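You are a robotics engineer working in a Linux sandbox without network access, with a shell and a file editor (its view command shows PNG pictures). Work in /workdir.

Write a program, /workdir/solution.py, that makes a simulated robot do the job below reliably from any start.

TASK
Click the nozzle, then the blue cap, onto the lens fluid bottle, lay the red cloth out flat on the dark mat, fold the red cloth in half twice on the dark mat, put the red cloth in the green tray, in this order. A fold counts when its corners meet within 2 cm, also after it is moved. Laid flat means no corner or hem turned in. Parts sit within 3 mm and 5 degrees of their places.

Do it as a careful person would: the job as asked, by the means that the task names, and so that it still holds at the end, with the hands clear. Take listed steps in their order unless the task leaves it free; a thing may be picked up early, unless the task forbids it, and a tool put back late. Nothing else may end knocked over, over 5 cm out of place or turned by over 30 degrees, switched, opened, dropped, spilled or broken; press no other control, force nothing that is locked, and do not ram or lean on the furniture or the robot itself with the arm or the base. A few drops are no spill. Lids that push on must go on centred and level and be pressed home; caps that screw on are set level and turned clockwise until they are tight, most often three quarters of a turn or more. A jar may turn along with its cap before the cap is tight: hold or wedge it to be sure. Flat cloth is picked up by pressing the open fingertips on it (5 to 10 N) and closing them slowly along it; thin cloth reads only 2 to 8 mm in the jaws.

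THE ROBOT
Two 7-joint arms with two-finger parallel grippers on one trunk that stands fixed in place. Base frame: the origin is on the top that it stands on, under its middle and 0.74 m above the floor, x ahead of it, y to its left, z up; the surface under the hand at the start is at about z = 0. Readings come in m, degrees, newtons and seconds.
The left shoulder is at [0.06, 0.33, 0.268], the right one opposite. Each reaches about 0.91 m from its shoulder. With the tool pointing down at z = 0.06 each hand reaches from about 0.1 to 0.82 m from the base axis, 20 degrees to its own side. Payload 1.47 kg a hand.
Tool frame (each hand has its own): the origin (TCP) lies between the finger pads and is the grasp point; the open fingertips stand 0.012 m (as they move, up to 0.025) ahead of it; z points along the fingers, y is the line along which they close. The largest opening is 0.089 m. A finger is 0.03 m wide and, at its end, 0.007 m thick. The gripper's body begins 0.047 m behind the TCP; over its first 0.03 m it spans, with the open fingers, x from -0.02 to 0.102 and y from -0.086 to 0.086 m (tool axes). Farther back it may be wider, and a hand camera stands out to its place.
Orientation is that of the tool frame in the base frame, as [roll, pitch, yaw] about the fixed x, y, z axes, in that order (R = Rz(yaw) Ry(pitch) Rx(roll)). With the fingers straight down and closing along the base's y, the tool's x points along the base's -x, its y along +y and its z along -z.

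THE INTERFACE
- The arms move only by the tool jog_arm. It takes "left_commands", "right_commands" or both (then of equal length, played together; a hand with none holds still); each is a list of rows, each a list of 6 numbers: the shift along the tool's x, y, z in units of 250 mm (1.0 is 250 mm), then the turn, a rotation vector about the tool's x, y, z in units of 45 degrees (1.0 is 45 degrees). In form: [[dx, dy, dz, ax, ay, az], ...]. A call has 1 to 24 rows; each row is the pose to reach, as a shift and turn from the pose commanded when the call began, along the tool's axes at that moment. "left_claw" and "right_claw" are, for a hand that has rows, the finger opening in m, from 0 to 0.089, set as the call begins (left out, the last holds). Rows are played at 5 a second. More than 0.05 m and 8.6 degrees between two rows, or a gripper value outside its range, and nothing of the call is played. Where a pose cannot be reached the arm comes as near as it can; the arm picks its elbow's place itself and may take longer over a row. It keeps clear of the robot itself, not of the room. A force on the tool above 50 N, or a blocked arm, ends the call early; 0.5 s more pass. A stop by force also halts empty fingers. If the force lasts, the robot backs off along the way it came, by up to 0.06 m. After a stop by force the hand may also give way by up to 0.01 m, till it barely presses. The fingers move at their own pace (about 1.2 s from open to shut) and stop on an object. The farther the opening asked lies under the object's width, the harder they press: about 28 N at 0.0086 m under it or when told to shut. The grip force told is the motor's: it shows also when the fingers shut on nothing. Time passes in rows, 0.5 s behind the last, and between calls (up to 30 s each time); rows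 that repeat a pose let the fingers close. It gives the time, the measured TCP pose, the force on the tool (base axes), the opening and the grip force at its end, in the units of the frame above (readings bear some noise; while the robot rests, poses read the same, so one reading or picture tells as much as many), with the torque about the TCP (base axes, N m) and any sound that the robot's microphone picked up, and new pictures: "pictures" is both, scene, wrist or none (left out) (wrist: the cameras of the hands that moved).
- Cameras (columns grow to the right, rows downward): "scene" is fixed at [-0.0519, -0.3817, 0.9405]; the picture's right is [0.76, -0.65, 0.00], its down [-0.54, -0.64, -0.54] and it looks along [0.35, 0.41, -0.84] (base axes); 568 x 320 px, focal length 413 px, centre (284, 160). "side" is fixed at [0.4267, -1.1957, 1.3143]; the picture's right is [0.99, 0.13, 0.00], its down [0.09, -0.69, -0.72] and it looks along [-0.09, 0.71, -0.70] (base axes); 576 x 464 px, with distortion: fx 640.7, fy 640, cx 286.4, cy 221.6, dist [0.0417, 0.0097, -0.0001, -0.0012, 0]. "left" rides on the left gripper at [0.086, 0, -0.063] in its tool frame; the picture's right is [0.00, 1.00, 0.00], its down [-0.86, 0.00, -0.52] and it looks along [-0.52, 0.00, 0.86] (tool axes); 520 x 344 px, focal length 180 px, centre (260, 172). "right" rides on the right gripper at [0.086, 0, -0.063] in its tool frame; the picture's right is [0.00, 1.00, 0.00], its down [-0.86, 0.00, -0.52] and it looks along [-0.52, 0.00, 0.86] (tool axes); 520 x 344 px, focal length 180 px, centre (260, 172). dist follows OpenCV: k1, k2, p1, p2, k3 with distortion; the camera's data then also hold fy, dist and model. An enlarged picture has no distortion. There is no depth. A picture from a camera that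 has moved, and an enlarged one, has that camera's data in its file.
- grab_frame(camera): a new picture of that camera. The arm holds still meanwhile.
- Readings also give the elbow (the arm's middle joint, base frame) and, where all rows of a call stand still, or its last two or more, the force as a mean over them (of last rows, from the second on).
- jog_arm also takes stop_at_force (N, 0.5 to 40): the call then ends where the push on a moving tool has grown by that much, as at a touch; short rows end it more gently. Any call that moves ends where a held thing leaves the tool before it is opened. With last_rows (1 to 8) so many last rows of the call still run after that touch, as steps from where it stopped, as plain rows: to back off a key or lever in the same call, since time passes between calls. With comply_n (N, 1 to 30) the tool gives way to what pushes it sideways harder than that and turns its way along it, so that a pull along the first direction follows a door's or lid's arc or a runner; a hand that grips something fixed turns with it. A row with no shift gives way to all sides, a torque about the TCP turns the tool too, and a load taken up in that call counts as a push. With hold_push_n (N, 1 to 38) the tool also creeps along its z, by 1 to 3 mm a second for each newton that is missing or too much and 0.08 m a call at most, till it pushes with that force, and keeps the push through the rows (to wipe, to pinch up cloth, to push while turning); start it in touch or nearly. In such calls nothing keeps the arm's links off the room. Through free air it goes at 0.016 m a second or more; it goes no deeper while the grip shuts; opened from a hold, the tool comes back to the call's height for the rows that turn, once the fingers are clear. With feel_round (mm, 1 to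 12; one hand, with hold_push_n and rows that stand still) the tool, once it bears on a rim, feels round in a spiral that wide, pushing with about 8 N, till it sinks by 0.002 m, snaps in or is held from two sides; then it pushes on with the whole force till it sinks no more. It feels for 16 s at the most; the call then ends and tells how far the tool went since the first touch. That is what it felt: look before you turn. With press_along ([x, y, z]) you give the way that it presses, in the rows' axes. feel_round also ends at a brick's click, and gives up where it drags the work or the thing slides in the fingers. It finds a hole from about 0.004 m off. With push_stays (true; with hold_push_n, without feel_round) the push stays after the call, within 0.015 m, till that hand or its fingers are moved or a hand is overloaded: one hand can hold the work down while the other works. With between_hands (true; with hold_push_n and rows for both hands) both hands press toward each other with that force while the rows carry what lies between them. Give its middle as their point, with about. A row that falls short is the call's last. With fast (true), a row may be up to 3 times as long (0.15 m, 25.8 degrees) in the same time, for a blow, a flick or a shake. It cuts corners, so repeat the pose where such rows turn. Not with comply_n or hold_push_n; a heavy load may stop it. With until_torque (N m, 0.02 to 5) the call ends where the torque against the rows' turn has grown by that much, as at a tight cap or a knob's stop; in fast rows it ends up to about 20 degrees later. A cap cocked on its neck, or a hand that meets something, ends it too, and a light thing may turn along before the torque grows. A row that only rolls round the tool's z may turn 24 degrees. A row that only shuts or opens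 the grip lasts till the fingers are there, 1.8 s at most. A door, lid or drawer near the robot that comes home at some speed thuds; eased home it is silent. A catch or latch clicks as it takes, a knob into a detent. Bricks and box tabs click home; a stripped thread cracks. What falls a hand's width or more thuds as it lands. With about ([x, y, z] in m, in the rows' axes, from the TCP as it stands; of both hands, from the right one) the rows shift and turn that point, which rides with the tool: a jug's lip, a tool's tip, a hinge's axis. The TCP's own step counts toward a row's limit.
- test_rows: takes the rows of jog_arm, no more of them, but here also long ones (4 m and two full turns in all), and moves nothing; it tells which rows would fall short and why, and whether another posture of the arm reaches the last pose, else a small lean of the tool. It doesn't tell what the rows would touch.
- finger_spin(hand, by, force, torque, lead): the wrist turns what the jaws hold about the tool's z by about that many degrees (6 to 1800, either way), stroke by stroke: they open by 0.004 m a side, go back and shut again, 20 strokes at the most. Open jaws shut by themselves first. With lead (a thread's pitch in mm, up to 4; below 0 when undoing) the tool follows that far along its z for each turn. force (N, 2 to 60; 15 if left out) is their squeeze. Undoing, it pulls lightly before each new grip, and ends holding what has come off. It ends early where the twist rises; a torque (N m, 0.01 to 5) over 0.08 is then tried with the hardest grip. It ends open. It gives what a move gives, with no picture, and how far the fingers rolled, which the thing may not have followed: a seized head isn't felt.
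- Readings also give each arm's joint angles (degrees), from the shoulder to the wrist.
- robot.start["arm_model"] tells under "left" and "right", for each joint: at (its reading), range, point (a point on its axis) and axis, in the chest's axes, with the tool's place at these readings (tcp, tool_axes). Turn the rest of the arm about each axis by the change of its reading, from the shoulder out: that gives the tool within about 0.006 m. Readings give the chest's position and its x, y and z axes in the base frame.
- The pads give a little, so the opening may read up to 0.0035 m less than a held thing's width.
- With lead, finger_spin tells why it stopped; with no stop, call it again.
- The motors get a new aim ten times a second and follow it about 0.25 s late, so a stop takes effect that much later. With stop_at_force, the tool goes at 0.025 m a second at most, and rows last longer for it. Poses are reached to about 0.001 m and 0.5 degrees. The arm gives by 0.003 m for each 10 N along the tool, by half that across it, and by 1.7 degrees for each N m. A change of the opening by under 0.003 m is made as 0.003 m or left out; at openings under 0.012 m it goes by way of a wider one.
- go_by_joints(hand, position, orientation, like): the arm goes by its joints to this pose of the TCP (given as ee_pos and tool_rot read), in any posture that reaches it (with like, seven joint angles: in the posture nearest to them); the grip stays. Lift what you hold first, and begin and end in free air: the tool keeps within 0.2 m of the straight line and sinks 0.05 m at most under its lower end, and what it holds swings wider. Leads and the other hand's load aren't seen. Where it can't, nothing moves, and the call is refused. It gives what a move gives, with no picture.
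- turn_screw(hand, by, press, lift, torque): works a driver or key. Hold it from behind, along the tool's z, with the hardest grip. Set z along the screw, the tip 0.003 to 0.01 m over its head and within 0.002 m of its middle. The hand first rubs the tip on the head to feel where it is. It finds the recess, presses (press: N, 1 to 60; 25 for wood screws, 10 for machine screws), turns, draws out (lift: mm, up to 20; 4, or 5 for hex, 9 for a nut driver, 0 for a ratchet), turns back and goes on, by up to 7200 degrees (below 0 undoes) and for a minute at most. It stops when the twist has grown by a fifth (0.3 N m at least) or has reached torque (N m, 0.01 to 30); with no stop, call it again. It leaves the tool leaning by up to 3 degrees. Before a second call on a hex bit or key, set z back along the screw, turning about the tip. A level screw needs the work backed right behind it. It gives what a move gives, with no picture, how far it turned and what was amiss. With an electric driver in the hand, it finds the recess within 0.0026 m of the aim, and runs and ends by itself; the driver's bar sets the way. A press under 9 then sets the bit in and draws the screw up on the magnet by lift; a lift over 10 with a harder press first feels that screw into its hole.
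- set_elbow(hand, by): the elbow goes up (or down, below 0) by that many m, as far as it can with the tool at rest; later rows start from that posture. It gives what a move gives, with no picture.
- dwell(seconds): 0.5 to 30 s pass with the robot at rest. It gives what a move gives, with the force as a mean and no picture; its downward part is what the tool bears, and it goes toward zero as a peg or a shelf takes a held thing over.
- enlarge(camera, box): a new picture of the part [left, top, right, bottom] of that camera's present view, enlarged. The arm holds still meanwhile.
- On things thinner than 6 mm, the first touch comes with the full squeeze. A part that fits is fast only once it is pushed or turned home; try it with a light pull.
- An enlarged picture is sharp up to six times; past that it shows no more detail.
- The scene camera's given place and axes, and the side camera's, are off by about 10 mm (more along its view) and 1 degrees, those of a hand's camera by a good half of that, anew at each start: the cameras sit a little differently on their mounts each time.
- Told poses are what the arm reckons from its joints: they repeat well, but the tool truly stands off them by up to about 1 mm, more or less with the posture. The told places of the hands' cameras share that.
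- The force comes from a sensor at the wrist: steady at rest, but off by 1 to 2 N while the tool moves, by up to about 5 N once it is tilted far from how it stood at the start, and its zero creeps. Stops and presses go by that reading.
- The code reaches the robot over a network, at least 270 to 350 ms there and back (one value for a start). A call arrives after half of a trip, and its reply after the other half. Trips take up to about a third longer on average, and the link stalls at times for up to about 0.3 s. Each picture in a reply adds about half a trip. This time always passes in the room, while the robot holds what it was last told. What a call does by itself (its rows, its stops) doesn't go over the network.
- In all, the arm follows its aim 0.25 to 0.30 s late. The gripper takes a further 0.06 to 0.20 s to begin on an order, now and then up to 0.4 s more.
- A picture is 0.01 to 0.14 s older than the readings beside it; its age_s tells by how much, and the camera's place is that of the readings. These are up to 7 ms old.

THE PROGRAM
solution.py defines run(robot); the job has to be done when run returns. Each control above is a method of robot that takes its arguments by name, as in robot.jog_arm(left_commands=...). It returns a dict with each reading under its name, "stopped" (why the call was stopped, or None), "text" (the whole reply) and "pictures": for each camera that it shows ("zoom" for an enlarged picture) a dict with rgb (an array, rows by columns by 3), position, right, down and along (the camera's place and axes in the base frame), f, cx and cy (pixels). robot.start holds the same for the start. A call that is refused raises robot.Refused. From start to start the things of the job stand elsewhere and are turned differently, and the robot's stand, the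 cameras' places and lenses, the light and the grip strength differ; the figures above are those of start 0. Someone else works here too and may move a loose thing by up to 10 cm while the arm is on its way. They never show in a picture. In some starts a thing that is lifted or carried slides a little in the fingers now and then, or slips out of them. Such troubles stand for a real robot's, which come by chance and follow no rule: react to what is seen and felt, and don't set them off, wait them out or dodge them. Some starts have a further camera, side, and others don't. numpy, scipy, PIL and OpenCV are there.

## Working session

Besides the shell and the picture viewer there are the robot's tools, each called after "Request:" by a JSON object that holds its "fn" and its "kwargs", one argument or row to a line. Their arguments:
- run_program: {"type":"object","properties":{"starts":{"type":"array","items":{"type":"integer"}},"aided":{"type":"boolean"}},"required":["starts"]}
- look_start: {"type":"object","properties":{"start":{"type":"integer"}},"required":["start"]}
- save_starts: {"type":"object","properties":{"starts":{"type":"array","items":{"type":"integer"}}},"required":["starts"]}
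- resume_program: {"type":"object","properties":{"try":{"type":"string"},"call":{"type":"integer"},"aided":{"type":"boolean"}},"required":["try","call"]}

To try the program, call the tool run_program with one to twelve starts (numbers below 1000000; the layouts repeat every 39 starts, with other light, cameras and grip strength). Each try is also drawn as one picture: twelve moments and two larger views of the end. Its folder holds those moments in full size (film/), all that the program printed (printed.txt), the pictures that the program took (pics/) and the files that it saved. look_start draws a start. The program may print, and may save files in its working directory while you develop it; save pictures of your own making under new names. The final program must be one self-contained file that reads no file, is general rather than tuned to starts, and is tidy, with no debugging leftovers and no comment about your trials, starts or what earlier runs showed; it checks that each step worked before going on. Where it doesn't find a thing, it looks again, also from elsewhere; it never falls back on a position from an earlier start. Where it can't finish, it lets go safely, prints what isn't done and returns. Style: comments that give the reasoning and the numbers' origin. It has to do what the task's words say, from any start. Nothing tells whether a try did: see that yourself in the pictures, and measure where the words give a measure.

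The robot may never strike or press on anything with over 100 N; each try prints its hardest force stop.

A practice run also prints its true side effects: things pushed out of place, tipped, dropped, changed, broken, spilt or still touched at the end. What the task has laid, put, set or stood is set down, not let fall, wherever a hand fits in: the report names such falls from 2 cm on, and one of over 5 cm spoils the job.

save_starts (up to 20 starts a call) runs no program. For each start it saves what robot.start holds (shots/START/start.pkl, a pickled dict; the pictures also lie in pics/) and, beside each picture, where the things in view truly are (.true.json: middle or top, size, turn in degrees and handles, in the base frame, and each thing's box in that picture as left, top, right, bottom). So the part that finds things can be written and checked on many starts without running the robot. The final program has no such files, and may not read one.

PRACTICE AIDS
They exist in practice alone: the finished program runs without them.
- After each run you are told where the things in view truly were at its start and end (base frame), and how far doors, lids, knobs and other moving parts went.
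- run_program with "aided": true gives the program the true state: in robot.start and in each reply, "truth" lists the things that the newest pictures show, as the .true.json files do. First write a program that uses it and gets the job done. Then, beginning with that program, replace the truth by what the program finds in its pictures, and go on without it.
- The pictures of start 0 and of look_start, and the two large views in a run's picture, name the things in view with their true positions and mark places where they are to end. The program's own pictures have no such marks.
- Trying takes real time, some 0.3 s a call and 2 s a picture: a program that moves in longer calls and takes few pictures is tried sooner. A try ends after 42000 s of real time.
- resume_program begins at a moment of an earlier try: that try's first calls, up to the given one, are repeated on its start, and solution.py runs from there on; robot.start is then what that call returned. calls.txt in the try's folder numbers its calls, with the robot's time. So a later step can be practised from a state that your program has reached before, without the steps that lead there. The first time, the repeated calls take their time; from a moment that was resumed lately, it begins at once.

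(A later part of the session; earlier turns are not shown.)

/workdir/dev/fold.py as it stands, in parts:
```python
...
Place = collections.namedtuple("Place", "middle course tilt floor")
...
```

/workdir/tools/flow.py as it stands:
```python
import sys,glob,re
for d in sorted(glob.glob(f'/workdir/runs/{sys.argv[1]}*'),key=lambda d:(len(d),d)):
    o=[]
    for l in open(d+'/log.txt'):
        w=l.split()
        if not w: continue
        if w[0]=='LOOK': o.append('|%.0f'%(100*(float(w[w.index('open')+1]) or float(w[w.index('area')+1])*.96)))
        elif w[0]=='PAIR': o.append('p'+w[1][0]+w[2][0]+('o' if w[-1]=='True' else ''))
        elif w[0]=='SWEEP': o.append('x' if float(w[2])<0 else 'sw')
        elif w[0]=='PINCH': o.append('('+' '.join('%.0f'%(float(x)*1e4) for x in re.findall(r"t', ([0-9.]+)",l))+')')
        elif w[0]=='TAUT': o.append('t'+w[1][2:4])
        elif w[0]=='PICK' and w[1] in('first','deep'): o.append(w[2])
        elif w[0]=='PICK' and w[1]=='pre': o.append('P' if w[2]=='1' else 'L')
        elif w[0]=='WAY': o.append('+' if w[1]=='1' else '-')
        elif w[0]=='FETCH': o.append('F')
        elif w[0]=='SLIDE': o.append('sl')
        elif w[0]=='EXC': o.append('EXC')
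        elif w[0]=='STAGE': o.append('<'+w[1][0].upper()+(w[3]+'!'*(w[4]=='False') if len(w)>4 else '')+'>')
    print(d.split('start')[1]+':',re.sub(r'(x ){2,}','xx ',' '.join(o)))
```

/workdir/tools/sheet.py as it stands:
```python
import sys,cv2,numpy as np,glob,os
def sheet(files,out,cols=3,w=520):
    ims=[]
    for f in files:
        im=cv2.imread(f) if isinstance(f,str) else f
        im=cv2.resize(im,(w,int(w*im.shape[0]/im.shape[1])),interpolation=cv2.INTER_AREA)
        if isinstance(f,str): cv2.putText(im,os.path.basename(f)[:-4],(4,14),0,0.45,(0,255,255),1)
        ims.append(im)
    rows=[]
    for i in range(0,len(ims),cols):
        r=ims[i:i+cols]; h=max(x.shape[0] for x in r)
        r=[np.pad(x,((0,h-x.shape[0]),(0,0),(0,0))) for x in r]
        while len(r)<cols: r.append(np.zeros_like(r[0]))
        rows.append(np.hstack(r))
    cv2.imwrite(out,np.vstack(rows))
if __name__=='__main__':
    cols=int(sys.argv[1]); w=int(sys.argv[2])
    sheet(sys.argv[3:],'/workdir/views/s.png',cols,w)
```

```bash
cd /workdir && cat > tools/st.sh <<'E'
#!/bin/sh
# st.sh RUN starts...
r=$1; shift
for s in "$@"; do echo "== $s"; grep -E "^ST |^PICK|STAGE (packet|tray|strip)|OFF (hung|rel).* 1 |^PACKET" /workdir/runs/${r}_start$s/log.txt | sed -e 's/| at.*w/w/' -e 's/Place(middle=array//' -e 's/floor=[0-9.]*)//' -e 's/  */ /g' -e 's/| OI.*ptp [0-9]*//'; done
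E
chmod +x tools/st.sh; tools/st.sh 082 2 5 12 25 11 | cut -c1-150; python3 tools/flow.py 082 | cut -c1-420
```

```text
== 2
OFF hung 1 e [2, -3, -1, -18] u [148, 147, -144, -141] z [38, 31, 34, 42] top 0.179 spread 19
OFF released 1 e [-140, -143, -132, -126] u [144, 144, -148, -142] z [4, 5, 7, 25] top 0.025 spread 20
STAGE strip spread 20 True box [149.5 304.3] miss 5.6
PACKET room 0.010 ([0.3738, 0.0407]), course=-45, tilt=35, yaw [37] tray -9
ST hung way 7 27 -15 -18 | u 1 -7 -8 13 | z -5 10 0 -6  spread 52 w 36
ST free way 10 42 -23 -28 | u 5 -5 -8 8 | z -8 -8 8 8  spread 73 w 224
STAGE packet spread 73 False box [152.1 165.5] miss 7.8
PACKET room 0.010 ([0.3738, 0.0407]), course=-45, tilt=35, yaw [-1] tray -9
ST hung way 9 35 -29 -15 | u 3 9 -23 11 | z -14 21 8 -14  spread 73 w 29
ST free way -24 45 1 -22 | u 3 5 -23 15 | z -4 -4 0 8  spread 69 w 217
STAGE packet spread 69 False box [151.4 168.4] miss 12.3
PACKET room 0.010 ([0.3738, 0.0407]), course=-45, tilt=35, yaw [8] tray -9
ST hung way 8 32 -22 -18 | u 13 11 -45 21 | z -19 22 14 -16  spread 78 w 25
ST free way -27 44 6 -24 | u 13 10 -46 23 | z -4 -4 -4 11  spread 77 w 224
STAGE packet spread 77 False box [168.3 175.5] miss 16.9
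== 5
OFF hung 1 e [-7, -8, 6, -13] u [148, 147, -145, -136] z [34, 33, 33, 33] top 0.18 spread 21
OFF released 1 e [-143, -144, -128, -128] u [143, 141, -152, -147] z [1, 2, 4, 12] top 0.013 spread 9
STAGE strip spread 9 True box [150.7 299.2] miss 4.3
PACKET room 0.002 ([0.4647, 0.1506]), course=-45, tilt=35, yaw [38] tray -5
ST hung way 7 22 -17 -12 | u 10 -3 -13 6 | z -4 4 3 -4  spread 40 w 39
ST free way -18 52 -13 -22 | u 9 -0 -13 4 | z 1 -1 1 -0  spread 74 w 221
STAGE packet spread 74 False box [155.9 159.4] miss 8.8
PACKET room 0.002 ([0.4647, 0.1506]), course=-45, tilt=35, yaw [5] tray -5
ST hung way 2 33 -20 -15 | u 4 2 -10 4 | z -8 17 -0 -8  spread 57 w 32
ST free way -19 54 -13 -21 | u 4 1 -8 3 | z 0 -1 1 0  spread 75 w 221
STAGE packet spread 75 False box [151.7 157.7] miss 5.4
PACKET room 0.002 ([ 0.5177, -0.0734]), course=-40, tilt=35, yaw [7] tray -0
ST hung way -0 35 -20 -15 | u 6 1 -11 4 | z -9 15 -1 -7  spread 59 w 32
ST free way -15 42 -11 -16 | u 6 -5 -5 4 | z -0 -0 1 1  spread 59 w 221
STAGE tray spread 59 True box [152.1 153.5] miss 5.0
== 12
OFF hung 1 e [5, -4, 10, -18] u [141, 145, -149, -131] z [32, 32, 33, 36] top 0.179 spread 33
OFF released 1 e [-142, -144, -128, -129] u [139, 141, -154, -140] z [1, 5, 7, 21] top 0.021 spread 20
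STAGE strip spread 20 True box [149.7 303.2] miss 6.4
PACKET room 0.005 ([0.4158, 0.1717]), course=-45, tilt=35, yaw [44] tray -5
ST hung way -0 17 -11 -6 | u 12 -0 -14 3 | z -2 11 -3 -6  spread 35 w 36
ST free way -8 31 -10 -13 | u 12 3 -15 1 | z -4 -4 4 4  spread 45 w 216
STAGE packet spread 45 False box [157.2 164.5] miss 7.8
PACKET room 0.005 ([0.4158, 0.1717]), course=-45, tilt=35, yaw [4] tray -5
ST hung way -1 21 -11 -8 | u 9 4 -13 -1 | z -7 18 -4 -8  spread 42 w 29
ST free way -8 28 -8 -11 | u 10 4 -13 -1 | z -4 -4 5 5  spread 41 w 221
STAGE packet spread 41 False box [157.3 159.3] miss 7.2
PACKET room 0.005 ([0.4158, 0.1717]), course=-45, tilt=35, yaw [7] tray -5
ST hung way -1 20 -11 -8 | u 7 5 -12 -0 | z -5 18 -5 -7  spread 42 w 29
ST free way -10 29 -8 -11 | u 6 7 -12 -1 | z -5 -5 5 5  spread 43 w 221
STAGE packet spread 43 False box [155.3 159.9] miss 5.6
PACKET room -0.002 ([ 0.4775, -0.1387]), course=-60, tilt=5, yaw [5] tray -20
ST hung way 0 19 -11 -8 | u 6 6 -13 -0 | z -8 19 -4 -8  spread 41 w 29
ST free way -1 3 -0 -2 | u 6 6 -11 -0 | z -4 -8 6 5  spread 22 w 221
STAGE tray spread 22 False box [154.3 160.6] miss 5.5
PACKET room -0.002 ([ 0.4777, -0.1388]), course=-60, tilt=5, yaw [-8] tray -21
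ST hung way 0 23 -13 -10 | u 6 2 -10 2 | z -2 5 -1 -3  spread 39 w 29
ST free way -1 4 -1 -1 | u 5 6 -12 2 | z -3 -8 5 5  spread 23 w 221
STAGE tray spread 23 False box [154.5 160.6] miss 9.3
PACKET room -0.001 ([ 0.4792, -0.136 ]), course=-60, tilt=5, yaw [-13] tray -19
STAGE tray spread 23 False box [155. 160.5] miss 8.8
PACKET room -0.001 ([ 0.4827, -0.1328]), course=-60, tilt=5, yaw [-13] tray -19
STAGE tray spread 22 False box [154.7 160.1] miss 8.9
== 25
OFF hung 1 e [0, -4, 20, 9] u [143, 147, -148, -149] z [32, 32, 33, 31] top 0.18 spread 12
OFF released 1 e [-142, -142, -128, -133] u [141, 143, -155, -153] z [1, 2, 1, 3] top 0.01 spread 5
STAGE strip spread 5 True box [150.7 300.4] miss 2.0
PACKET room 0.003 ([0.4138, 0.2 ]), course=-45, tilt=35, yaw [38] tray -21
ST hung way 5 17 -12 -9 | u 15 5 -15 -5 | z -3 -0 3 1  spread 36 w 40
ST free way 8 14 -10 -12 | u 22 3 -16 -9 | z 1 -0 -0 -0  spread 43 w 220
STAGE packet spread 43 False box [153.4 157.7] miss 7.4
PACKET room 0.003 ([0.4138, 0.2 ]), course=-45, tilt=35, yaw [6] tray -21
ST hung way 5 19 -14 -10 | u 13 10 -19 -5 | z -4 8 0 -5  spread 45 w 40
ST free way 5 13 -9 -10 | u 18 0 -15 -3 | z -5 -9 6 8  spread 37 w 220
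STAGE packet spread 37 False box [156.1 159.3] miss 7.3
PACKET room 0.003 ([0.4138, 0.2 ]), course=-45, tilt=35, yaw [8] tray -21
ST hung way 5 18 -12 -12 | u 10 8 -13 -6 | z -1 9 -3 -5  spread 38 w 28
ST free way 2 13 -8 -7 | u 11 2 -10 -3 | z -8 -12 10 10  spread 32 w 220
STAGE packet spread 32 False box [154.5 155.6] miss 5.5
PACKET room 0.003 ([0.4138, 0.2 ]), course=-45, tilt=35, yaw [6] tray -21
ST hung way 5 19 -12 -12 | u 8 10 -13 -5 | z -3 8 -1 -4  spread 39 w 28
ST free way 2 13 -7 -8 | u 10 -1 -8 -0 | z -9 -12 11 10  spread 31 w 220
STAGE packet spread 31 False box [152.5 156.7] miss 6.3
PACKET room -0.003 ([ 0.5263, -0.1116]), course=-90, tilt=35, yaw [8] tray 24
ST hung way 7 17 -12 -11 | u 9 7 -13 -5 | z -2 9 -3 -4  spread 37 w 40
ST free way -1 1 0 -1 | u 5 2 -7 -2 | z -2 -2 3 3  spread 13 w 220
STAGE tray spread 13 True box [153.3 154.5] miss 6.0
== 11
OFF hung 1 e [15, 3, -3, -5] u [146, 144, -143, -152] z [35, 33, 34, 34] top 0.179 spread 12
OFF released 1 e [-137, -142, -130, -131] u [146, 141, -148, -155] z [1, 1, 1, 2] top 0.013 spread 7
STAGE strip spread 7 True box [149.3 301.9] miss 4.8
PACKET room 0.002 ([0.4937, 0.1406]), course=-45, tilt=35, yaw [39] tray 0
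ST hung way 7 6 -8 -5 | u 7 -14 -8 15 | z -3 1 3 -2  spread 31 w 35
ST free way 13 -2 -4 -7 | u 15 -13 -13 11 | z -1 -1 3 -1  spread 33 w 218
STAGE packet spread 33 False box [150.5 167.9] miss 19.2
PACKET room 0.002 ([0.4937, 0.1406]), course=-45, tilt=35, yaw [5] tray 0
ST hung way 15 9 -16 -8 | u 9 -7 -8 6 | z 7 -4 2 -6  spread 36 w 29
ST free way 12 -0 -2 -9 | u 10 -9 -8 8 | z -2 -2 4 -1  spread 24 w 218
STAGE packet spread 24 False box [150.6 163.9] miss 10.8
PACKET room 0.002 ([0.4937, 0.1406]), course=-45, tilt=35, yaw [9] tray 0
ST hung way 11 7 -11 -6 | u 8 -3 -8 4 | z 8 -3 1 -5  spread 28 w 29
ST free way -1 3 2 -4 | u 8 -6 -7 5 | z -2 -2 3 1  spread 17 w 221
STAGE packet spread 17 False box [152.1 161.6] miss 8.4
PACKET room 0.002 ([0.4937, 0.1406]), course=-45, tilt=35, yaw [7] tray 0
ST hung way 10 10 -14 -6 | u 6 -2 -7 4 | z -2 -1 4 -3  spread 29 w 29
ST free way 10 -1 -2 -7 | u 9 -7 -7 5 | z -4 -4 3 3  spread 20 w 221
STAGE packet spread 20 False box [150.5 161.8] miss 8.4
PACKET room 0.002 ([ 0.5761, -0.0863]), course=-60, tilt=5, yaw [8] tray -15
ST hung way 8 6 -9 -5 | u 4 -5 -6 7 | z 5 -3 2 -5  spread 21 w 35
ST free way -1 2 1 -2 | u 5 -5 -6 7 | z -2 -2 3 1  spread 13 w 221
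STAGE tray spread 13 False box [151.7 159. ] miss 9.9
PACKET room -0.003 ([ 0.5755, -0.0863]), course=-55, tilt=20, yaw [-11] tray -11
ST hung way 8 6 -9 -5 | u 3 -0 -9 6 | z -2 -1 5 -3  spread 22 w 16
ST free way -3 1 4 -2 | u 6 -4 -9 7 | z -2 -2 3 1  spread 17 w 218
STAGE tray spread 17 False box [153.2 159.4] miss 9.9
PACKET room -0.000 ([ 0.5748, -0.0813]), course=-55, tilt=20, yaw [-7] tray -10
ST hung way 9 7 -12 -4 | u 4 -5 -6 7 | z -1 -2 4 -2  spread 24 w 19
ST free way -2 2 2 -2 | u 6 -4 -7 5 | z -2 -2 4 1  spread 15 w 221
STAGE tray spread 15 False box [152.7 158.8] miss 8.3
2: |29 pN2 + (84 21) t26 |56 pNN - (25 0) (61) t16 |66 pN3 + (21 21) t29 |59 p30 - (25 21) t22 |82 pcc + (21 21) t26 |77 sw |76 p23 + (0 25) (32) t24 |64 p3N + (29 25) t27 |55 p30 - (25 21) t21 |83 pcc + (21 21) t25 |79 sw |79 pcco + (0 15) (36) t23 |66 sw |67 pcc - (21 21) t25 |93 sw |95 sw |96 sw |99 <F> (21 21) |51 <S20> (15) (25) (36) |26 <P73!> (29) |27 <P69!> (25) |28 <P77!> |28 F (21) |40 pN2 + (15 29) t25 |56
3: |31 F (27) |30 pNh + (19 23) t16 |37 p10 - (19 19) t26 |95 sw |96 <F> (19 19) |51 <S4> (15) (27) |26 <P19!> (30) |27 <P22!> (42) |26 <P16!> (34) |27 <P18!> (46) |26 <P17!> (46) |26 <T9!> (19) |26 <T7!> (0) |26 <T7!> (0) |26 <T7!> (0) |26 <T7!> (0) |26 <T8!>
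4: |28 p3h p3h + (36 21) t14 |40 p30 + (21 21) t25 |73 p32 + (21 21) t26 |94 sw |95 pcc - (21 21) t25 |80 p12 + (21 21) t27 |95 sw |95 sw |96 <F> (21 21) |51 <S8> (29) |26 <P16> (29) |26 <T11>
5: |28 p3h + (37 21) t14 |27 p0h + (21 23) t13 |36 p0h + (21 71) t14 |60 p12 - (23 21) t26 |82 pcc + (21 21) t26 |92 x |94 sw |94 sw |94 sw |94 sw |97 <F> (21 21) |51 <S9> (39) |27 <P74!> (32) |27 <P75!> (32) |27 <T59>
6: |29 p3h + (28 0) (28) t12 |39 p02 + (20 0) (120) (28) (28) (24) t32 |43 p01 - (20 20) t22 |89 sw |93 sw |95 sw |99 sw |99 <F> (20 20) |51 <S9> (24) (48) |27 <P17!> (44) |27 <P16!> (48) |27 <P19!> (44) |27 <P20!> (32) |27 <T20!> (0) |27 <T20!> (0) |27 <T20!> (0) |26 <T20!>
11: |31 p3h + (45 19) t20 |48 p32 - (19 48) t17 |73 p12 - (19 19) t27 |97 <F> (19 19) |51 <S7> (19) (35) |27 <P33!> (29) |27 <P24!> (29) |27 <P17!> (29) |27 <P20!> (35) |27 <T13!> (16) |27 <T17!> (19) |27 <T15!>
12: |30 p3h + (31 0) (0) |36 p2h - (21 29) t15 |53 p30 + (21 21) t24 |81 pcc + (21 21) t22 |94 x sw |94 x pcco + (21 21) t27 |81 x pcc - (21 21) t23 |93 x pcc + (21 21) t26 |95 x pcco + (23 21) t26 |75 x pcc - (21 21) t24 |90 pcc + (23 23) t26 |92 xx |96 x pcco + (21 21) t25 |77 x pcc - (21 21) t24 |97 x pcc - (21 21) t26 |95 sw |95 sw |98 sw |99 <F> (21 21) |51 <S20> (16) (23) (36) |27 <P45!> (29) |27 <P41!> (29) |2
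13: |31 p3h + (28 20) t20 |53 p32 - (20 20) t26 |95 sw |97 sw |98 x sw |98 <F> (20 20) |51 <S4> (36) |26 <P13> (32) |26 <T8>
19: |31 p3h + (36 19) t13 |24 p0h + (19 24) t16 |51 p32 + (24 19) t21 |67 p30 + (79 19) t23 |65 p12 - (16 24) t26 |84 pcc - (19 24) t25 |93 sw |96 sw |97 <F> (19 19) |51 <S5> (36) |28 <P21!> (29) |27 <P13!> (32) |27 <P15!> (29) |27 <T11>
22: |28 p3h + (29 15) t14 |32 p2h - (20 20) t21 |94 pcc + (20 20) t24 |95 <F> (20 20) |51 <S10> (24) (40) |26 <P24!> (29) |26 <P16> (29) |27 <T13>
23: |30 F (29) |31 p3h + (0 32) (25) t15 |54 p0h + (0 25) (22) t13 |65 p0N + (14 22) t18 |64 pN2 + (22 22) t20 |66 p23 + (22 22) t19 |69 pNN + (22 0) (14) t18 |73 pNN + (29 22) t20 |62 pNN + (43 36) t23 |46 pN1 - (22 22) t22 |68 pN3 + (0 25) (22) t20 |72 pN3 + (14 25) t20 |63 pNN + (29 14) t19 |66 p23 + (14 29) t21 |63 p3N + (22 22) t21 |86 pcc + (25 104) t25 |81 sw |85 pcco + (22 22) t25 |83 sw |84 pcc - (22 83) t27
25: |28 p3h + (44 20) t18 |50 p32 - (20 20) t26 |91 sw |95 sw |95 sw |98 sw |98 <F> (20 20) |51 <S5> (40) |27 <P43!> (40) |27 <P37!> (32) |26 <P32!> (32) |26 <P31!> (40) |27 <T13>
```

```bash
cd /workdir && f=""; for s in 5 25 12 2; do p=$(ls runs/082_start$s/v_*strip.jpg | head -1); n=$(echo $p | sed 's/.*v_\([0-9]*\)strip.jpg/\1/'); a=$(printf %02d $((10#$n-1))); c=$(printf %02d $((10#$n+1))); f="$f runs/082_start$s/v_${a}flat.jpg $p runs/082_start$s/v_${c}packet.jpg"; done; python3 tools/sheet.py 6 320 $f $(ls runs/082_start3/v_*packet.jpg | tail -6 | head -2) $(ls runs/082_start6/v_*packet.jpg | tail -4 | head -2) $(ls runs/082_start11/v_*packet.jpg | tail -3 | head -2)
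```

```text
(no output)
```

View /workdir/views/s.png

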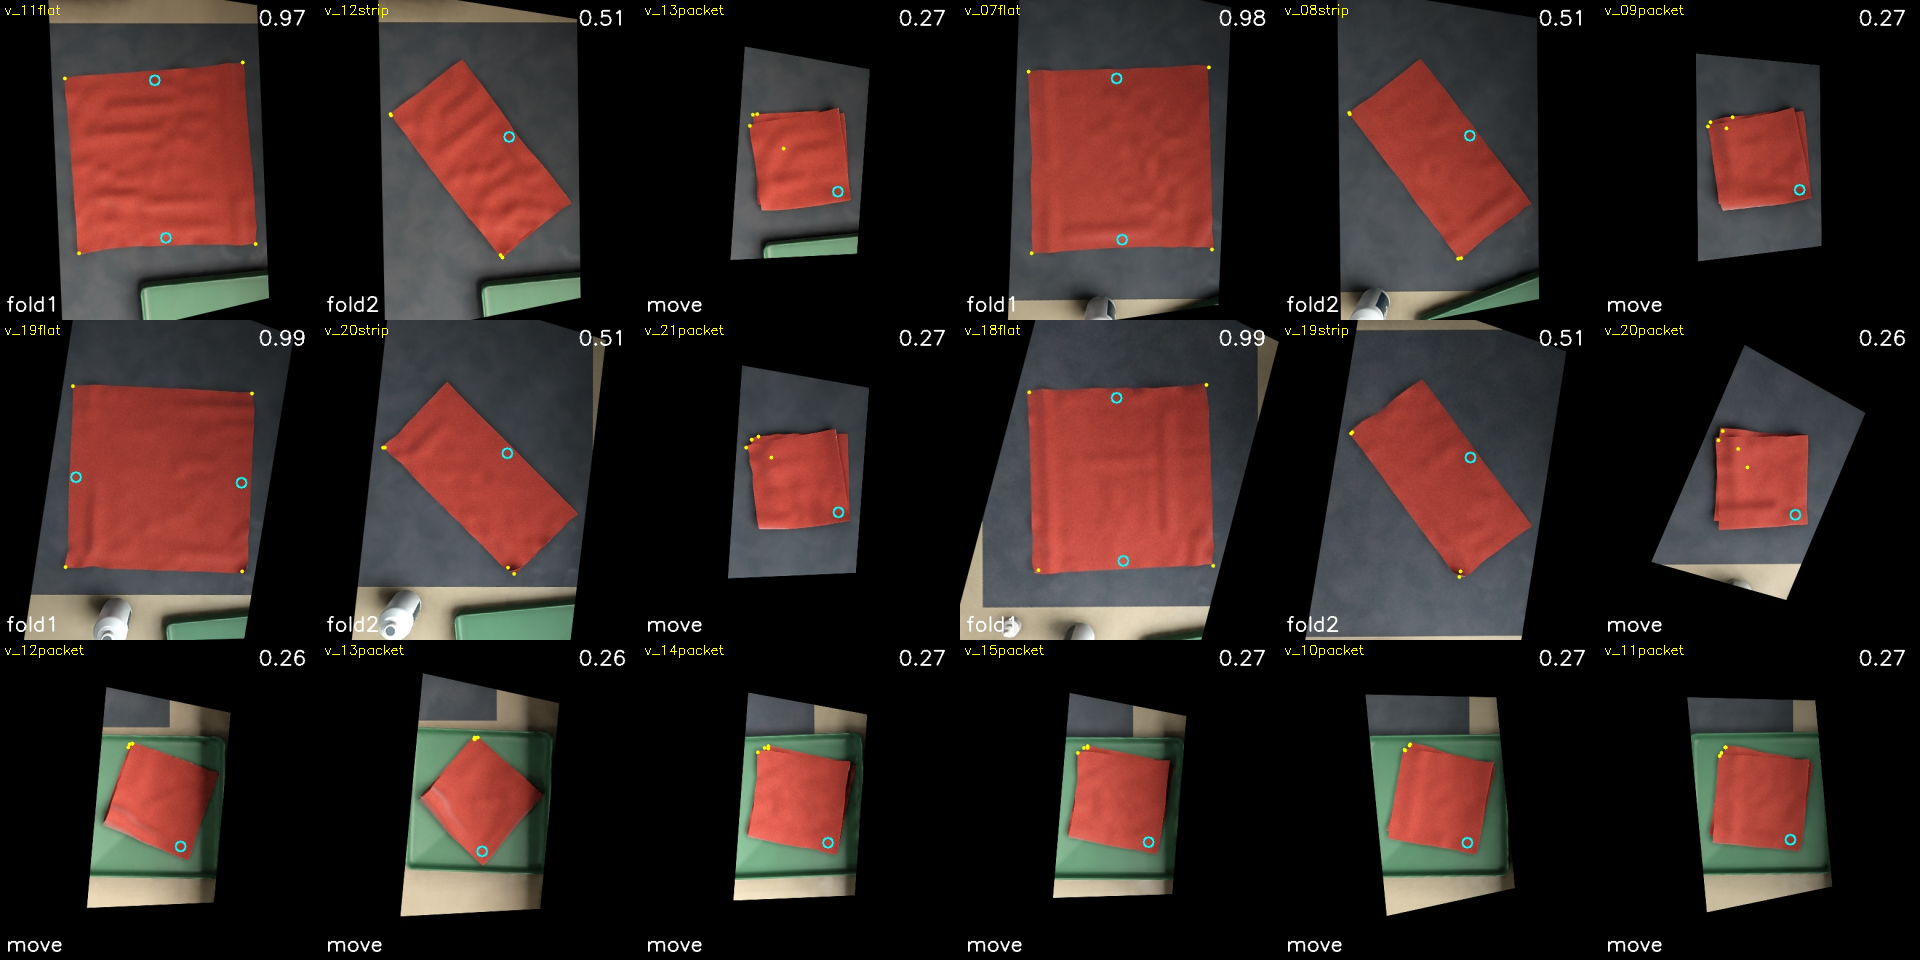

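```bash
cd /workdir
for s in 2 23 12; do grep -o "real[0-9]*" runs/082_start$s/log.txt | tail -1; done; ls -l --time-style=full-iso runs/082_start2/log.txt
cat > tools/chain.py <<'E'
import numpy as np,itertools,sys
N=19; L=0.195; h=L/(N-1)
def sim(trajs,curls=(20,35,50,65,80,95),ears=(2,3),damps=(1,4),taus=(0.06,0.13),mu=0.5,B=1.6e-5):
    P=list(itertools.product(range(len(trajs)),ears,damps,taus,curls)); n=len(P); ti,ear,c,tau,curl=map(np.array,zip(*P))
    K=max(map(len,trajs)); T=np.array([list(t)+[t[-1]]*(K-len(t)) for t in trajs],float)[ti]
    w=np.maximum(np.minimum(np.arange(N)+2,N-1-np.arange(N)),0.5).astype(np.float32)
    rest=np.zeros((n,N-2),np.float32); rest[np.arange(n),N-2-ear]=np.radians(curl)
    ang=np.c_[np.zeros(n),np.cumsum(rest,1)]; z0=T[:,0,0]+1j*T[:,0,1]
    x=(z0[:,None]+np.c_[np.zeros(n),np.cumsum(-1j*h*np.exp(1j*ang),1)]).astype(np.complex64); v=0*x; dt=4e-4; ks=(np.minimum(w[1:],w[:-1])*0.35/dt**2).astype(np.float32); kb=(B*9.81*w[1:-1]/h**2).astype(np.float32)
    hand=z0.copy(); h2=z0.copy(); Tz=T[...,0]+1j*T[...,1]; cc=c[:,None].astype(np.float32)
    for s in range(int((0.4+0.2*K+0.5)/dt)):
        t=max(s*dt-0.4,0)/0.2; k=min(int(t),K-2); f=min(t-k,1); aim=Tz[:,k]*(1-f)+Tz[:,k+1]*f
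        hand+=(aim-hand)*dt/tau; vh=(hand-h2)/0.04; h2+=vh*dt
        d=np.diff(x,axis=1); l=np.abs(d); u=d/l; dv=np.diff(v,axis=1)*u.conj(); ft=(ks*(l-h+dv.real*dt*0.3))*u
        om=dv.imag/h; M=kb*(np.angle(u[:,1:]*u[:,:-1].conj())-rest+0.002*np.diff(om,axis=1)); Q=np.zeros((n,N-1),np.float32); Q[:,1:]+=M; Q[:,:-1]-=M
        ft+=1j*u*Q/h; F=np.zeros_like(x); F[:,:-1]+=ft; F[:,1:]-=ft
        v+=dt*(F/w-9.81j-(cc if t else 12)*v); v[:,0]=vh
        pen=np.maximum(-(x.imag/dt+v.imag),0); v+=1j*pen-np.clip(v.real,-mu*pen,mu*pen); x+=dt*v
    ok=((x[:,-1]-x[:,-2]).real<0)&((x[:,-3]-x[:,-4]).real<0)
    return ok.reshape(len(trajs),-1,len(curls))
if __name__=='__main__':
    E=(0.15,0.12)
    TR={'now':[(0,.222),(.006,.2),(.012,.185),(.03,.179),(.047,.172),(.065,.166),(.082,.16),(.1,.147),(.116,.133),E],
    'n25':[(0,.205),(.048,.195),(.088,.167),(.125,.135),E],
    'n25b':[(0,.20),(.05,.20),(.085,.165),(.115,.125),E],
    'f40':[(0,.205),(.08,.2),(.14,.13),E],
    'f40b':[(0,.205),(.08,.18),(.14,.13),E],
    'f60':[(0,.205),(.12,.18),E],
    'f60b':[(0,.205),(.12,.2),(.15,.10)],
    'f1':[(0,.205),E],
    'f1h':[(0,.23),E],
    'b1':[(.05,.205),(0,.205),(.048,.195),(.088,.167),(.125,.135),E],
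    'b1s':[(.05,.205),(0,.20),(.043,.175),(.08,.145),(.125,.13),E],
    'b2':[(.1,.205),(.05,.205),(0,.20),(.043,.175),(.08,.145),(.125,.13),E],
    'b2f':[(.1,.205),(.05,.205),(0,.205),(.07,.16),(.13,.13),E],
    'b1f':[(.07,.205),(0,.205),(.07,.17),(.13,.12),E],
    'b1f2':[(.07,.205),(0,.205),(.07,.14),(.13,.12),E],
    'b1f3':[(.07,.205),(0,.205),(.08,.195),(.13,.12),E]}
    ok=sim(list(TR.values()))
    for k,o in zip(TR,ok): print('%-6s'%k,o.sum(0),o.sum(1))
E
time python3 tools/chain.py
```

```text
real3412
real3376
real2593
-rw-r--r-- 1 agent agent 147696 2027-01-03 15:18:17.741325274 +0000 runs/082_start2/log.txt
now    [8 8 8 6 4 0] [5 5 5 5 3 3 4 4]
n25    [8 8 8 3 2 0] [4 3 5 5 3 3 3 3]
n25b   [8 8 8 4 2 0] [3 4 5 5 4 3 3 3]
f40    [8 8 8 7 4 0] [5 5 5 5 4 3 4 4]
f40b   [8 8 8 8 6 0] [5 5 5 5 5 4 5 4]
f60    [8 8 8 8 8 3] [6 5 5 5 6 5 6 5]
f60b   [8 8 8 8 6 2] [6 5 5 5 6 4 5 4]
f1     [8 8 8 8 8 6] [6 6 6 6 6 5 6 5]
f1h    [8 8 8 8 8 8] [6 6 6 6 6 6 6 6]
b1     [8 8 8 6 3 0] [4 5 5 5 4 3 4 3]
b1s    [8 8 8 8 8 0] [5 5 5 5 5 5 5 5]
b2     [8 8 8 8 8 0] [5 5 5 5 5 5 5 5]
b2f    [8 8 8 8 8 5] [6 5 6 5 6 6 6 5]
b1f    [8 8 8 8 8 4] [6 5 6 5 6 5 6 5]
b1f2   [8 8 8 8 8 4] [6 5 6 6 6 5 5 5]
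b1f3   [8 8 8 8 7 3] [6 5 6 5 6 4 5 5]
real	0m4.055s
user	0m3.798s
sys	0m0.157s
```

```bash
cd /workdir && cat > /tmp/c2.py <<'E'
import sys; sys.path.insert(0,'/workdir/tools'); from chain import *
TR={}
for z0,a,(x2,z2),back in itertools.product((.205,.222),(15,25,35,45),((.15,.12),(.2,.07),(.16,.09)),(0,0.05)):
    p=(round(.145*np.cos(np.radians(a)),3),round(z0-.145*np.sin(np.radians(a)),3))
    TR[(back,z0,p,x2,z2)]=([(back,z0)] if back else [])+[(0,z0),p,(x2,z2)]
TR['now']=[(0,.222),(.006,.2),(.012,.185),(.03,.179),(.047,.172),(.065,.166),(.082,.16),(.1,.147),(.116,.133),(.15,.12)]
ok=sim(list(TR.values()),curls=(40,60,80,100,120),mu=0.35,taus=(0.06,0.18))
for s,k,o in sorted(zip(-ok.sum((1,2)),map(str,TR),ok),key=lambda r:r[0]): print(-s,k,o.sum(0),o.sum(1))
E
python3 /tmp/c2.py | awk 'NR<=16||NR%4==0||/now/'; grep -n "view\|LOOK.*strip" -B3 runs/082_start5/log.txt | cut -c1-150 | tail -5;  grep "LOOK.*strip" runs/082_start12/log.txt runs/082_start2/log.txt runs/082_start25/log.txt | cut -c1-90
```

```text
33 (0.05, 0.205, (np.float64(0.103), np.float64(0.102)), 0.2, 0.07) [8 8 8 5 4] [5 5 5 5 3 3 4 3]
32 (0.05, 0.205, (np.float64(0.103), np.float64(0.102)), 0.16, 0.09) [8 8 8 4 4] [5 5 5 5 3 3 3 3]
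31 (0.05, 0.205, (np.float64(0.14), np.float64(0.167)), 0.15, 0.12) [8 8 8 4 3] [5 3 5 3 5 3 4 3]
31 (0.05, 0.205, (np.float64(0.14), np.float64(0.167)), 0.16, 0.09) [8 8 8 4 3] [5 3 5 3 5 3 4 3]
30 (0.05, 0.205, (np.float64(0.14), np.float64(0.167)), 0.2, 0.07) [8 8 8 4 2] [4 3 5 3 5 3 4 3]
30 (0.05, 0.205, (np.float64(0.131), np.float64(0.144)), 0.16, 0.09) [8 8 7 4 3] [5 3 5 3 5 3 4 2]
30 (0.05, 0.222, (np.float64(0.14), np.float64(0.184)), 0.16, 0.09) [8 8 7 4 3] [5 3 5 3 5 3 4 2]
30 (0.05, 0.222, (np.float64(0.119), np.float64(0.139)), 0.2, 0.07) [8 8 8 4 2] [5 3 4 3 5 3 4 3]
29 (0.05, 0.222, (np.float64(0.14), np.float64(0.184)), 0.2, 0.07) [8 8 7 4 2] [4 3 5 3 5 3 4 2]
29 (0.05, 0.222, (np.float64(0.131), np.float64(0.161)), 0.15, 0.12) [8 8 8 4 1] [5 3 4 3 4 3 4 3]
29 (0.05, 0.222, (np.float64(0.131), np.float64(0.161)), 0.2, 0.07) [8 8 8 4 1] [4 3 5 3 4 3 4 3]
28 (0.05, 0.205, (np.float64(0.131), np.float64(0.144)), 0.15, 0.12) [8 8 7 4 1] [5 3 4 3 4 3 4 2]
28 (0.05, 0.205, (np.float64(0.131), np.float64(0.144)), 0.2, 0.07) [8 8 8 4 0] [4 3 4 3 4 3 4 3]
28 (0.05, 0.205, (np.float64(0.119), np.float64(0.122)), 0.2, 0.07) [8 8 8 2 2] [5 3 3 3 5 3 3 3]
28 (0.05, 0.222, (np.float64(0.131), np.float64(0.161)), 0.16, 0.09) [8 8 8 4 0] [4 3 4 3 4 3 4 3]
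28 (0.05, 0.222, (np.float64(0.119), np.float64(0.139)), 0.15, 0.12) [8 8 7 4 1] [5 3 4 3 4 3 4 2]
27 (0, 0.205, (np.float64(0.131), np.float64(0.144)), 0.2, 0.07) [8 8 8 3 0] [4 3 3 3 4 3 4 3]
26 (0.05, 0.205, (np.float64(0.119), np.float64(0.122)), 0.16, 0.09) [8 8 6 2 2] [5 3 3 3 5 2 3 2]
26 (0, 0.222, (np.float64(0.119), np.float64(0.139)), 0.2, 0.07) [8 8 8 2 0] [4 3 3 3 4 3 3 3]
25 (0, 0.222, (np.float64(0.14), np.float64(0.184)), 0.2, 0.07) [8 8 6 2 1] [5 3 4 3 3 2 3 2]
24 (0, 0.205, (np.float64(0.14), np.float64(0.167)), 0.16, 0.09) [8 8 7 1 0] [4 3 3 3 3 3 3 2]
23 (0, 0.222, (np.float64(0.131), np.float64(0.161)), 0.15, 0.12) [8 8 5 2 0] [4 2 3 2 4 3 3 2]
22 (0, 0.222, (np.float64(0.14), np.float64(0.184)), 0.16, 0.09) [8 8 5 1 0] [4 2 3 3 3 2 3 2]
20 now [8 8 4 0 0] [3 3 3 3 2 2 2 2]
268-  #244 go_by_joints t503.4 real1069 {'hand': 'right'} | r n0 [0.3301, -0.2709, 0.2996] F[0.1, 0.2, 0.2] w0.0888 g0.0 J[12, -41, 0, 140, 0, 80, 12]
269-  #245 jog_arm t505.4 real1070 {'left_claw': 0.089} | l n1 [0.3784, 0.3573, 0.1998] F[-0.1, 0.0, -0.3] w0.0888 g0.1 J[-1, -28, -4, 148, -2, 60, -5
270-  #246 go_by_joints t508.2 real1072 {'hand': 'left'} | l n0 [0.338, 0.2092, 0.3371] F[-0.1, -0.2, -0.1] w0.0888 g0.1 J[32, -46, -2, 141, -10, 73, 
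271:LOOK 12 strip call 248 t 508.2 area 0.519 open 0.51 top 0.013 sides [149. 299. 146. 291.] miss [ 2.  4.  3. -1.] d [289, 9, 296, 2, 293, 291] [(No
runs/082_start12/log.txt:LOOK 20 strip call 451 t 892.5 area 0.528 open 0.51 top 0.021 sid
runs/082_start2/log.txt:LOOK 19 strip call 420 t 900.0 area 0.527 open 0.51 top 0.025 side
runs/082_start25/log.txt:LOOK 8 strip call 159 t 323.8 area 0.526 open 0.51 top 0.01 sides
```

```bash
cd /workdir && ls dev tools && wc -l dev/{motion,vision,space,clothsee,things,bench,assemble,cloth,flatten,fold,main}.py && cat build.sh && cat dev/main.py
```

```text
dev:
aid.py
aid2.py
aid3.py
assemble.py
assemble_v4.py
bench.py
bench_v4.py
cloth.py
cloth_v2.py
cloth_v3.py
cloth_v4.py
cloth_v5.py
cloth_v6.py
cloth_v7.py
cloth_v8.py
cloth_v9.py
clothsee.py
clothsee_v1.py
clothsee_v2.py
clothsee_v3.py
devtools.py
e1.py
e2.py
e3.py
e4.py
flatten.py
flatten_v10.py
flatten_v2.py
flatten_v4.py
flatten_v5.py
flatten_v6.py
flatten_v7.py
flatten_v8.py
flatten_v9.py
fold.py
fold2x.py
fold_v10.py
fold_v11.py
fold_v12.py
fold_v13.py
fold_v14.py
fold_v15.py
fold_v2.py
fold_v3.py
fold_v4.py
fold_v5.py
fold_v6.py
fold_v7.py
fold_v8.py
fold_v9.py
hooks.py
lib0.py
main.py
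main_v1.py
main_v2.py
main_v3.py
main_v4.py
main_v5.py
motion.py
motion_v4.py
old_cloth.py
r10.py
r11.py
r12.py
r13.py
r14.py
r15.py
r16.py
r17.py
r18.py
r19.py
r20.py
r21.py
r22.py
r23.py
r24.py
r25.py
r26.py
r27.py
r28.py
r29.py
r30.py
r31.py
r32.py
r33.py
r34.py
r35.py
r36.py
r37.py
r38.py
r39.py
r40.py
r6.py
r7.py
r8.py
r9.py
res.py
res2.py
space.py
space_v4.py
things.py
vision.py
x1.py
x2.py
x3.py
x4.py
x5.py
x6.py
x7.py
xbase.py

tools:
after.py
armgap.py
c0.py
chain.py
chk.py
common.py
crop.py
drawn.py
dry.py
dry2.py
dry3.py
dry4.py
dry5.py
ears.py
ed.py
f1.py
f1b.py
f2.py
f2b.py
ff2.py
flatfeat.py
flow.py
good.py
grid.py
grips.py
lag.py
last.sh
lay.py
ld.py
mesh.py
mont.py
names.py
nips.py
par.py
phase.py
pinches.py
pk.py
pk2.py
plan.py
pre.py
prot.py
pz.py
seq.py
sheet.py
st.sh
steps.py
t_cal.py
t_cal2.py
t_m.py
t_mat.py
t_plan.py
tent.py
tips.py
top.py
trans.py
tries.py
vs.py
ways.py
wg.py
   233 dev/motion.py
   226 dev/vision.py
    78 dev/space.py
   192 dev/clothsee.py
   137 dev/things.py
   147 dev/bench.py
   347 dev/assemble.py
   231 dev/cloth.py
   457 dev/flatten.py
   292 dev/fold.py
    58 dev/main.py
  2398 total
#!/bin/sh
# ./build.sh rNN  -> dev build;  ./build.sh clean -> final build
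cd /workdir; f=""; for p in motion vision space clothsee things bench assemble cloth flatten fold main; do f="$f dev/$p.py"; done
if [ "$1" = clean ]; then cat $f | grep -v '#DEV' | sed -e 's/view(tag=[^)]*)/view()/' -e 's/def view(self, tag="")/def view(self)/' > solution.py; python3 tools/names.py solution.py all
else for p in devtools aid3 hooks "$@"; do f="$f dev/$p.py"; done; cat $f > solution.py; python3 tools/names.py solution.py; fi
python3 -m py_compile solution.py


def cloth_into_tray(bench, done):
    """Lay the cloth flat, fold it and stow it. A fold that comes out askew is opened and made anew."""
    flattener, folder = Flattener(bench), Folder(bench)
    for _ in range(10):
        del done[2:]
        shape = flattener.lay_flat(folder.loose)
        done.append(STEPS[2])
        result(folder, shape, "flat")  #DEV
        try:
            shape, front = folder.fold_twice(shape)
            shape, front = trials(folder, shape, front)  #DEV
            done.append(STEPS[3])
            folder.stow(shape, front)
            return done.append(STEPS[4])
        except Setback as setback:
            print("Trying again:", setback)
    raise Failed("the cloth's corners would not meet")


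def clear_hands(bench):
    """Set down whatever a hand still holds, and take both hands up and aside."""
    for hand in HANDS:
        try:
            if 0.0006 < bench.opening(hand) < 0.03:
                bench.touch(hand, bench.aim[hand])
                bench.stay([hand], 2, claw=0.045)
            bench.rise([hand], max(CLEAR, bench.aim[hand].z))
        except bench.robot.Refused as refusal:
            print(f"The {hand} hand can't rise: {refusal}")
    for hand in HANDS:
        bench.park(hand)


STEPS = ("click the nozzle onto the bottle", "click the blue cap on", "lay the cloth out flat",
         "fold the cloth twice", "put the cloth in the tray")


def run(robot):
    robot = Spy(robot)  #DEV
    bench, done = Bench(robot), []
    try:
        bench.survey()
        assembler = Assembler(bench)
        for part, step in zip((NOZZLE, CAP), STEPS):
            if skip_assembly(bench): done.append(step); continue  #DEV
            assembler.fit(part)
            check(assembler, "DONE")  #DEV
            done.append(step)
        # The search for the cloth begins on the right hand's side of the table.
        bench.room.things["cloth"] = bench.room.mat.middle + (-0.1, -0.45)
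        cloth_into_tray(bench, done)
    except (Failed, robot.Refused) as problem:
        print(f"Stopped: {problem}. Not done: {'; '.join(STEPS[len(done):])}.")
    except Exception: LOG("EXC", traceback.format_exc()); print("BUG")  #DEV
    clear_hands(bench)
    finish(bench)  #DEV
```

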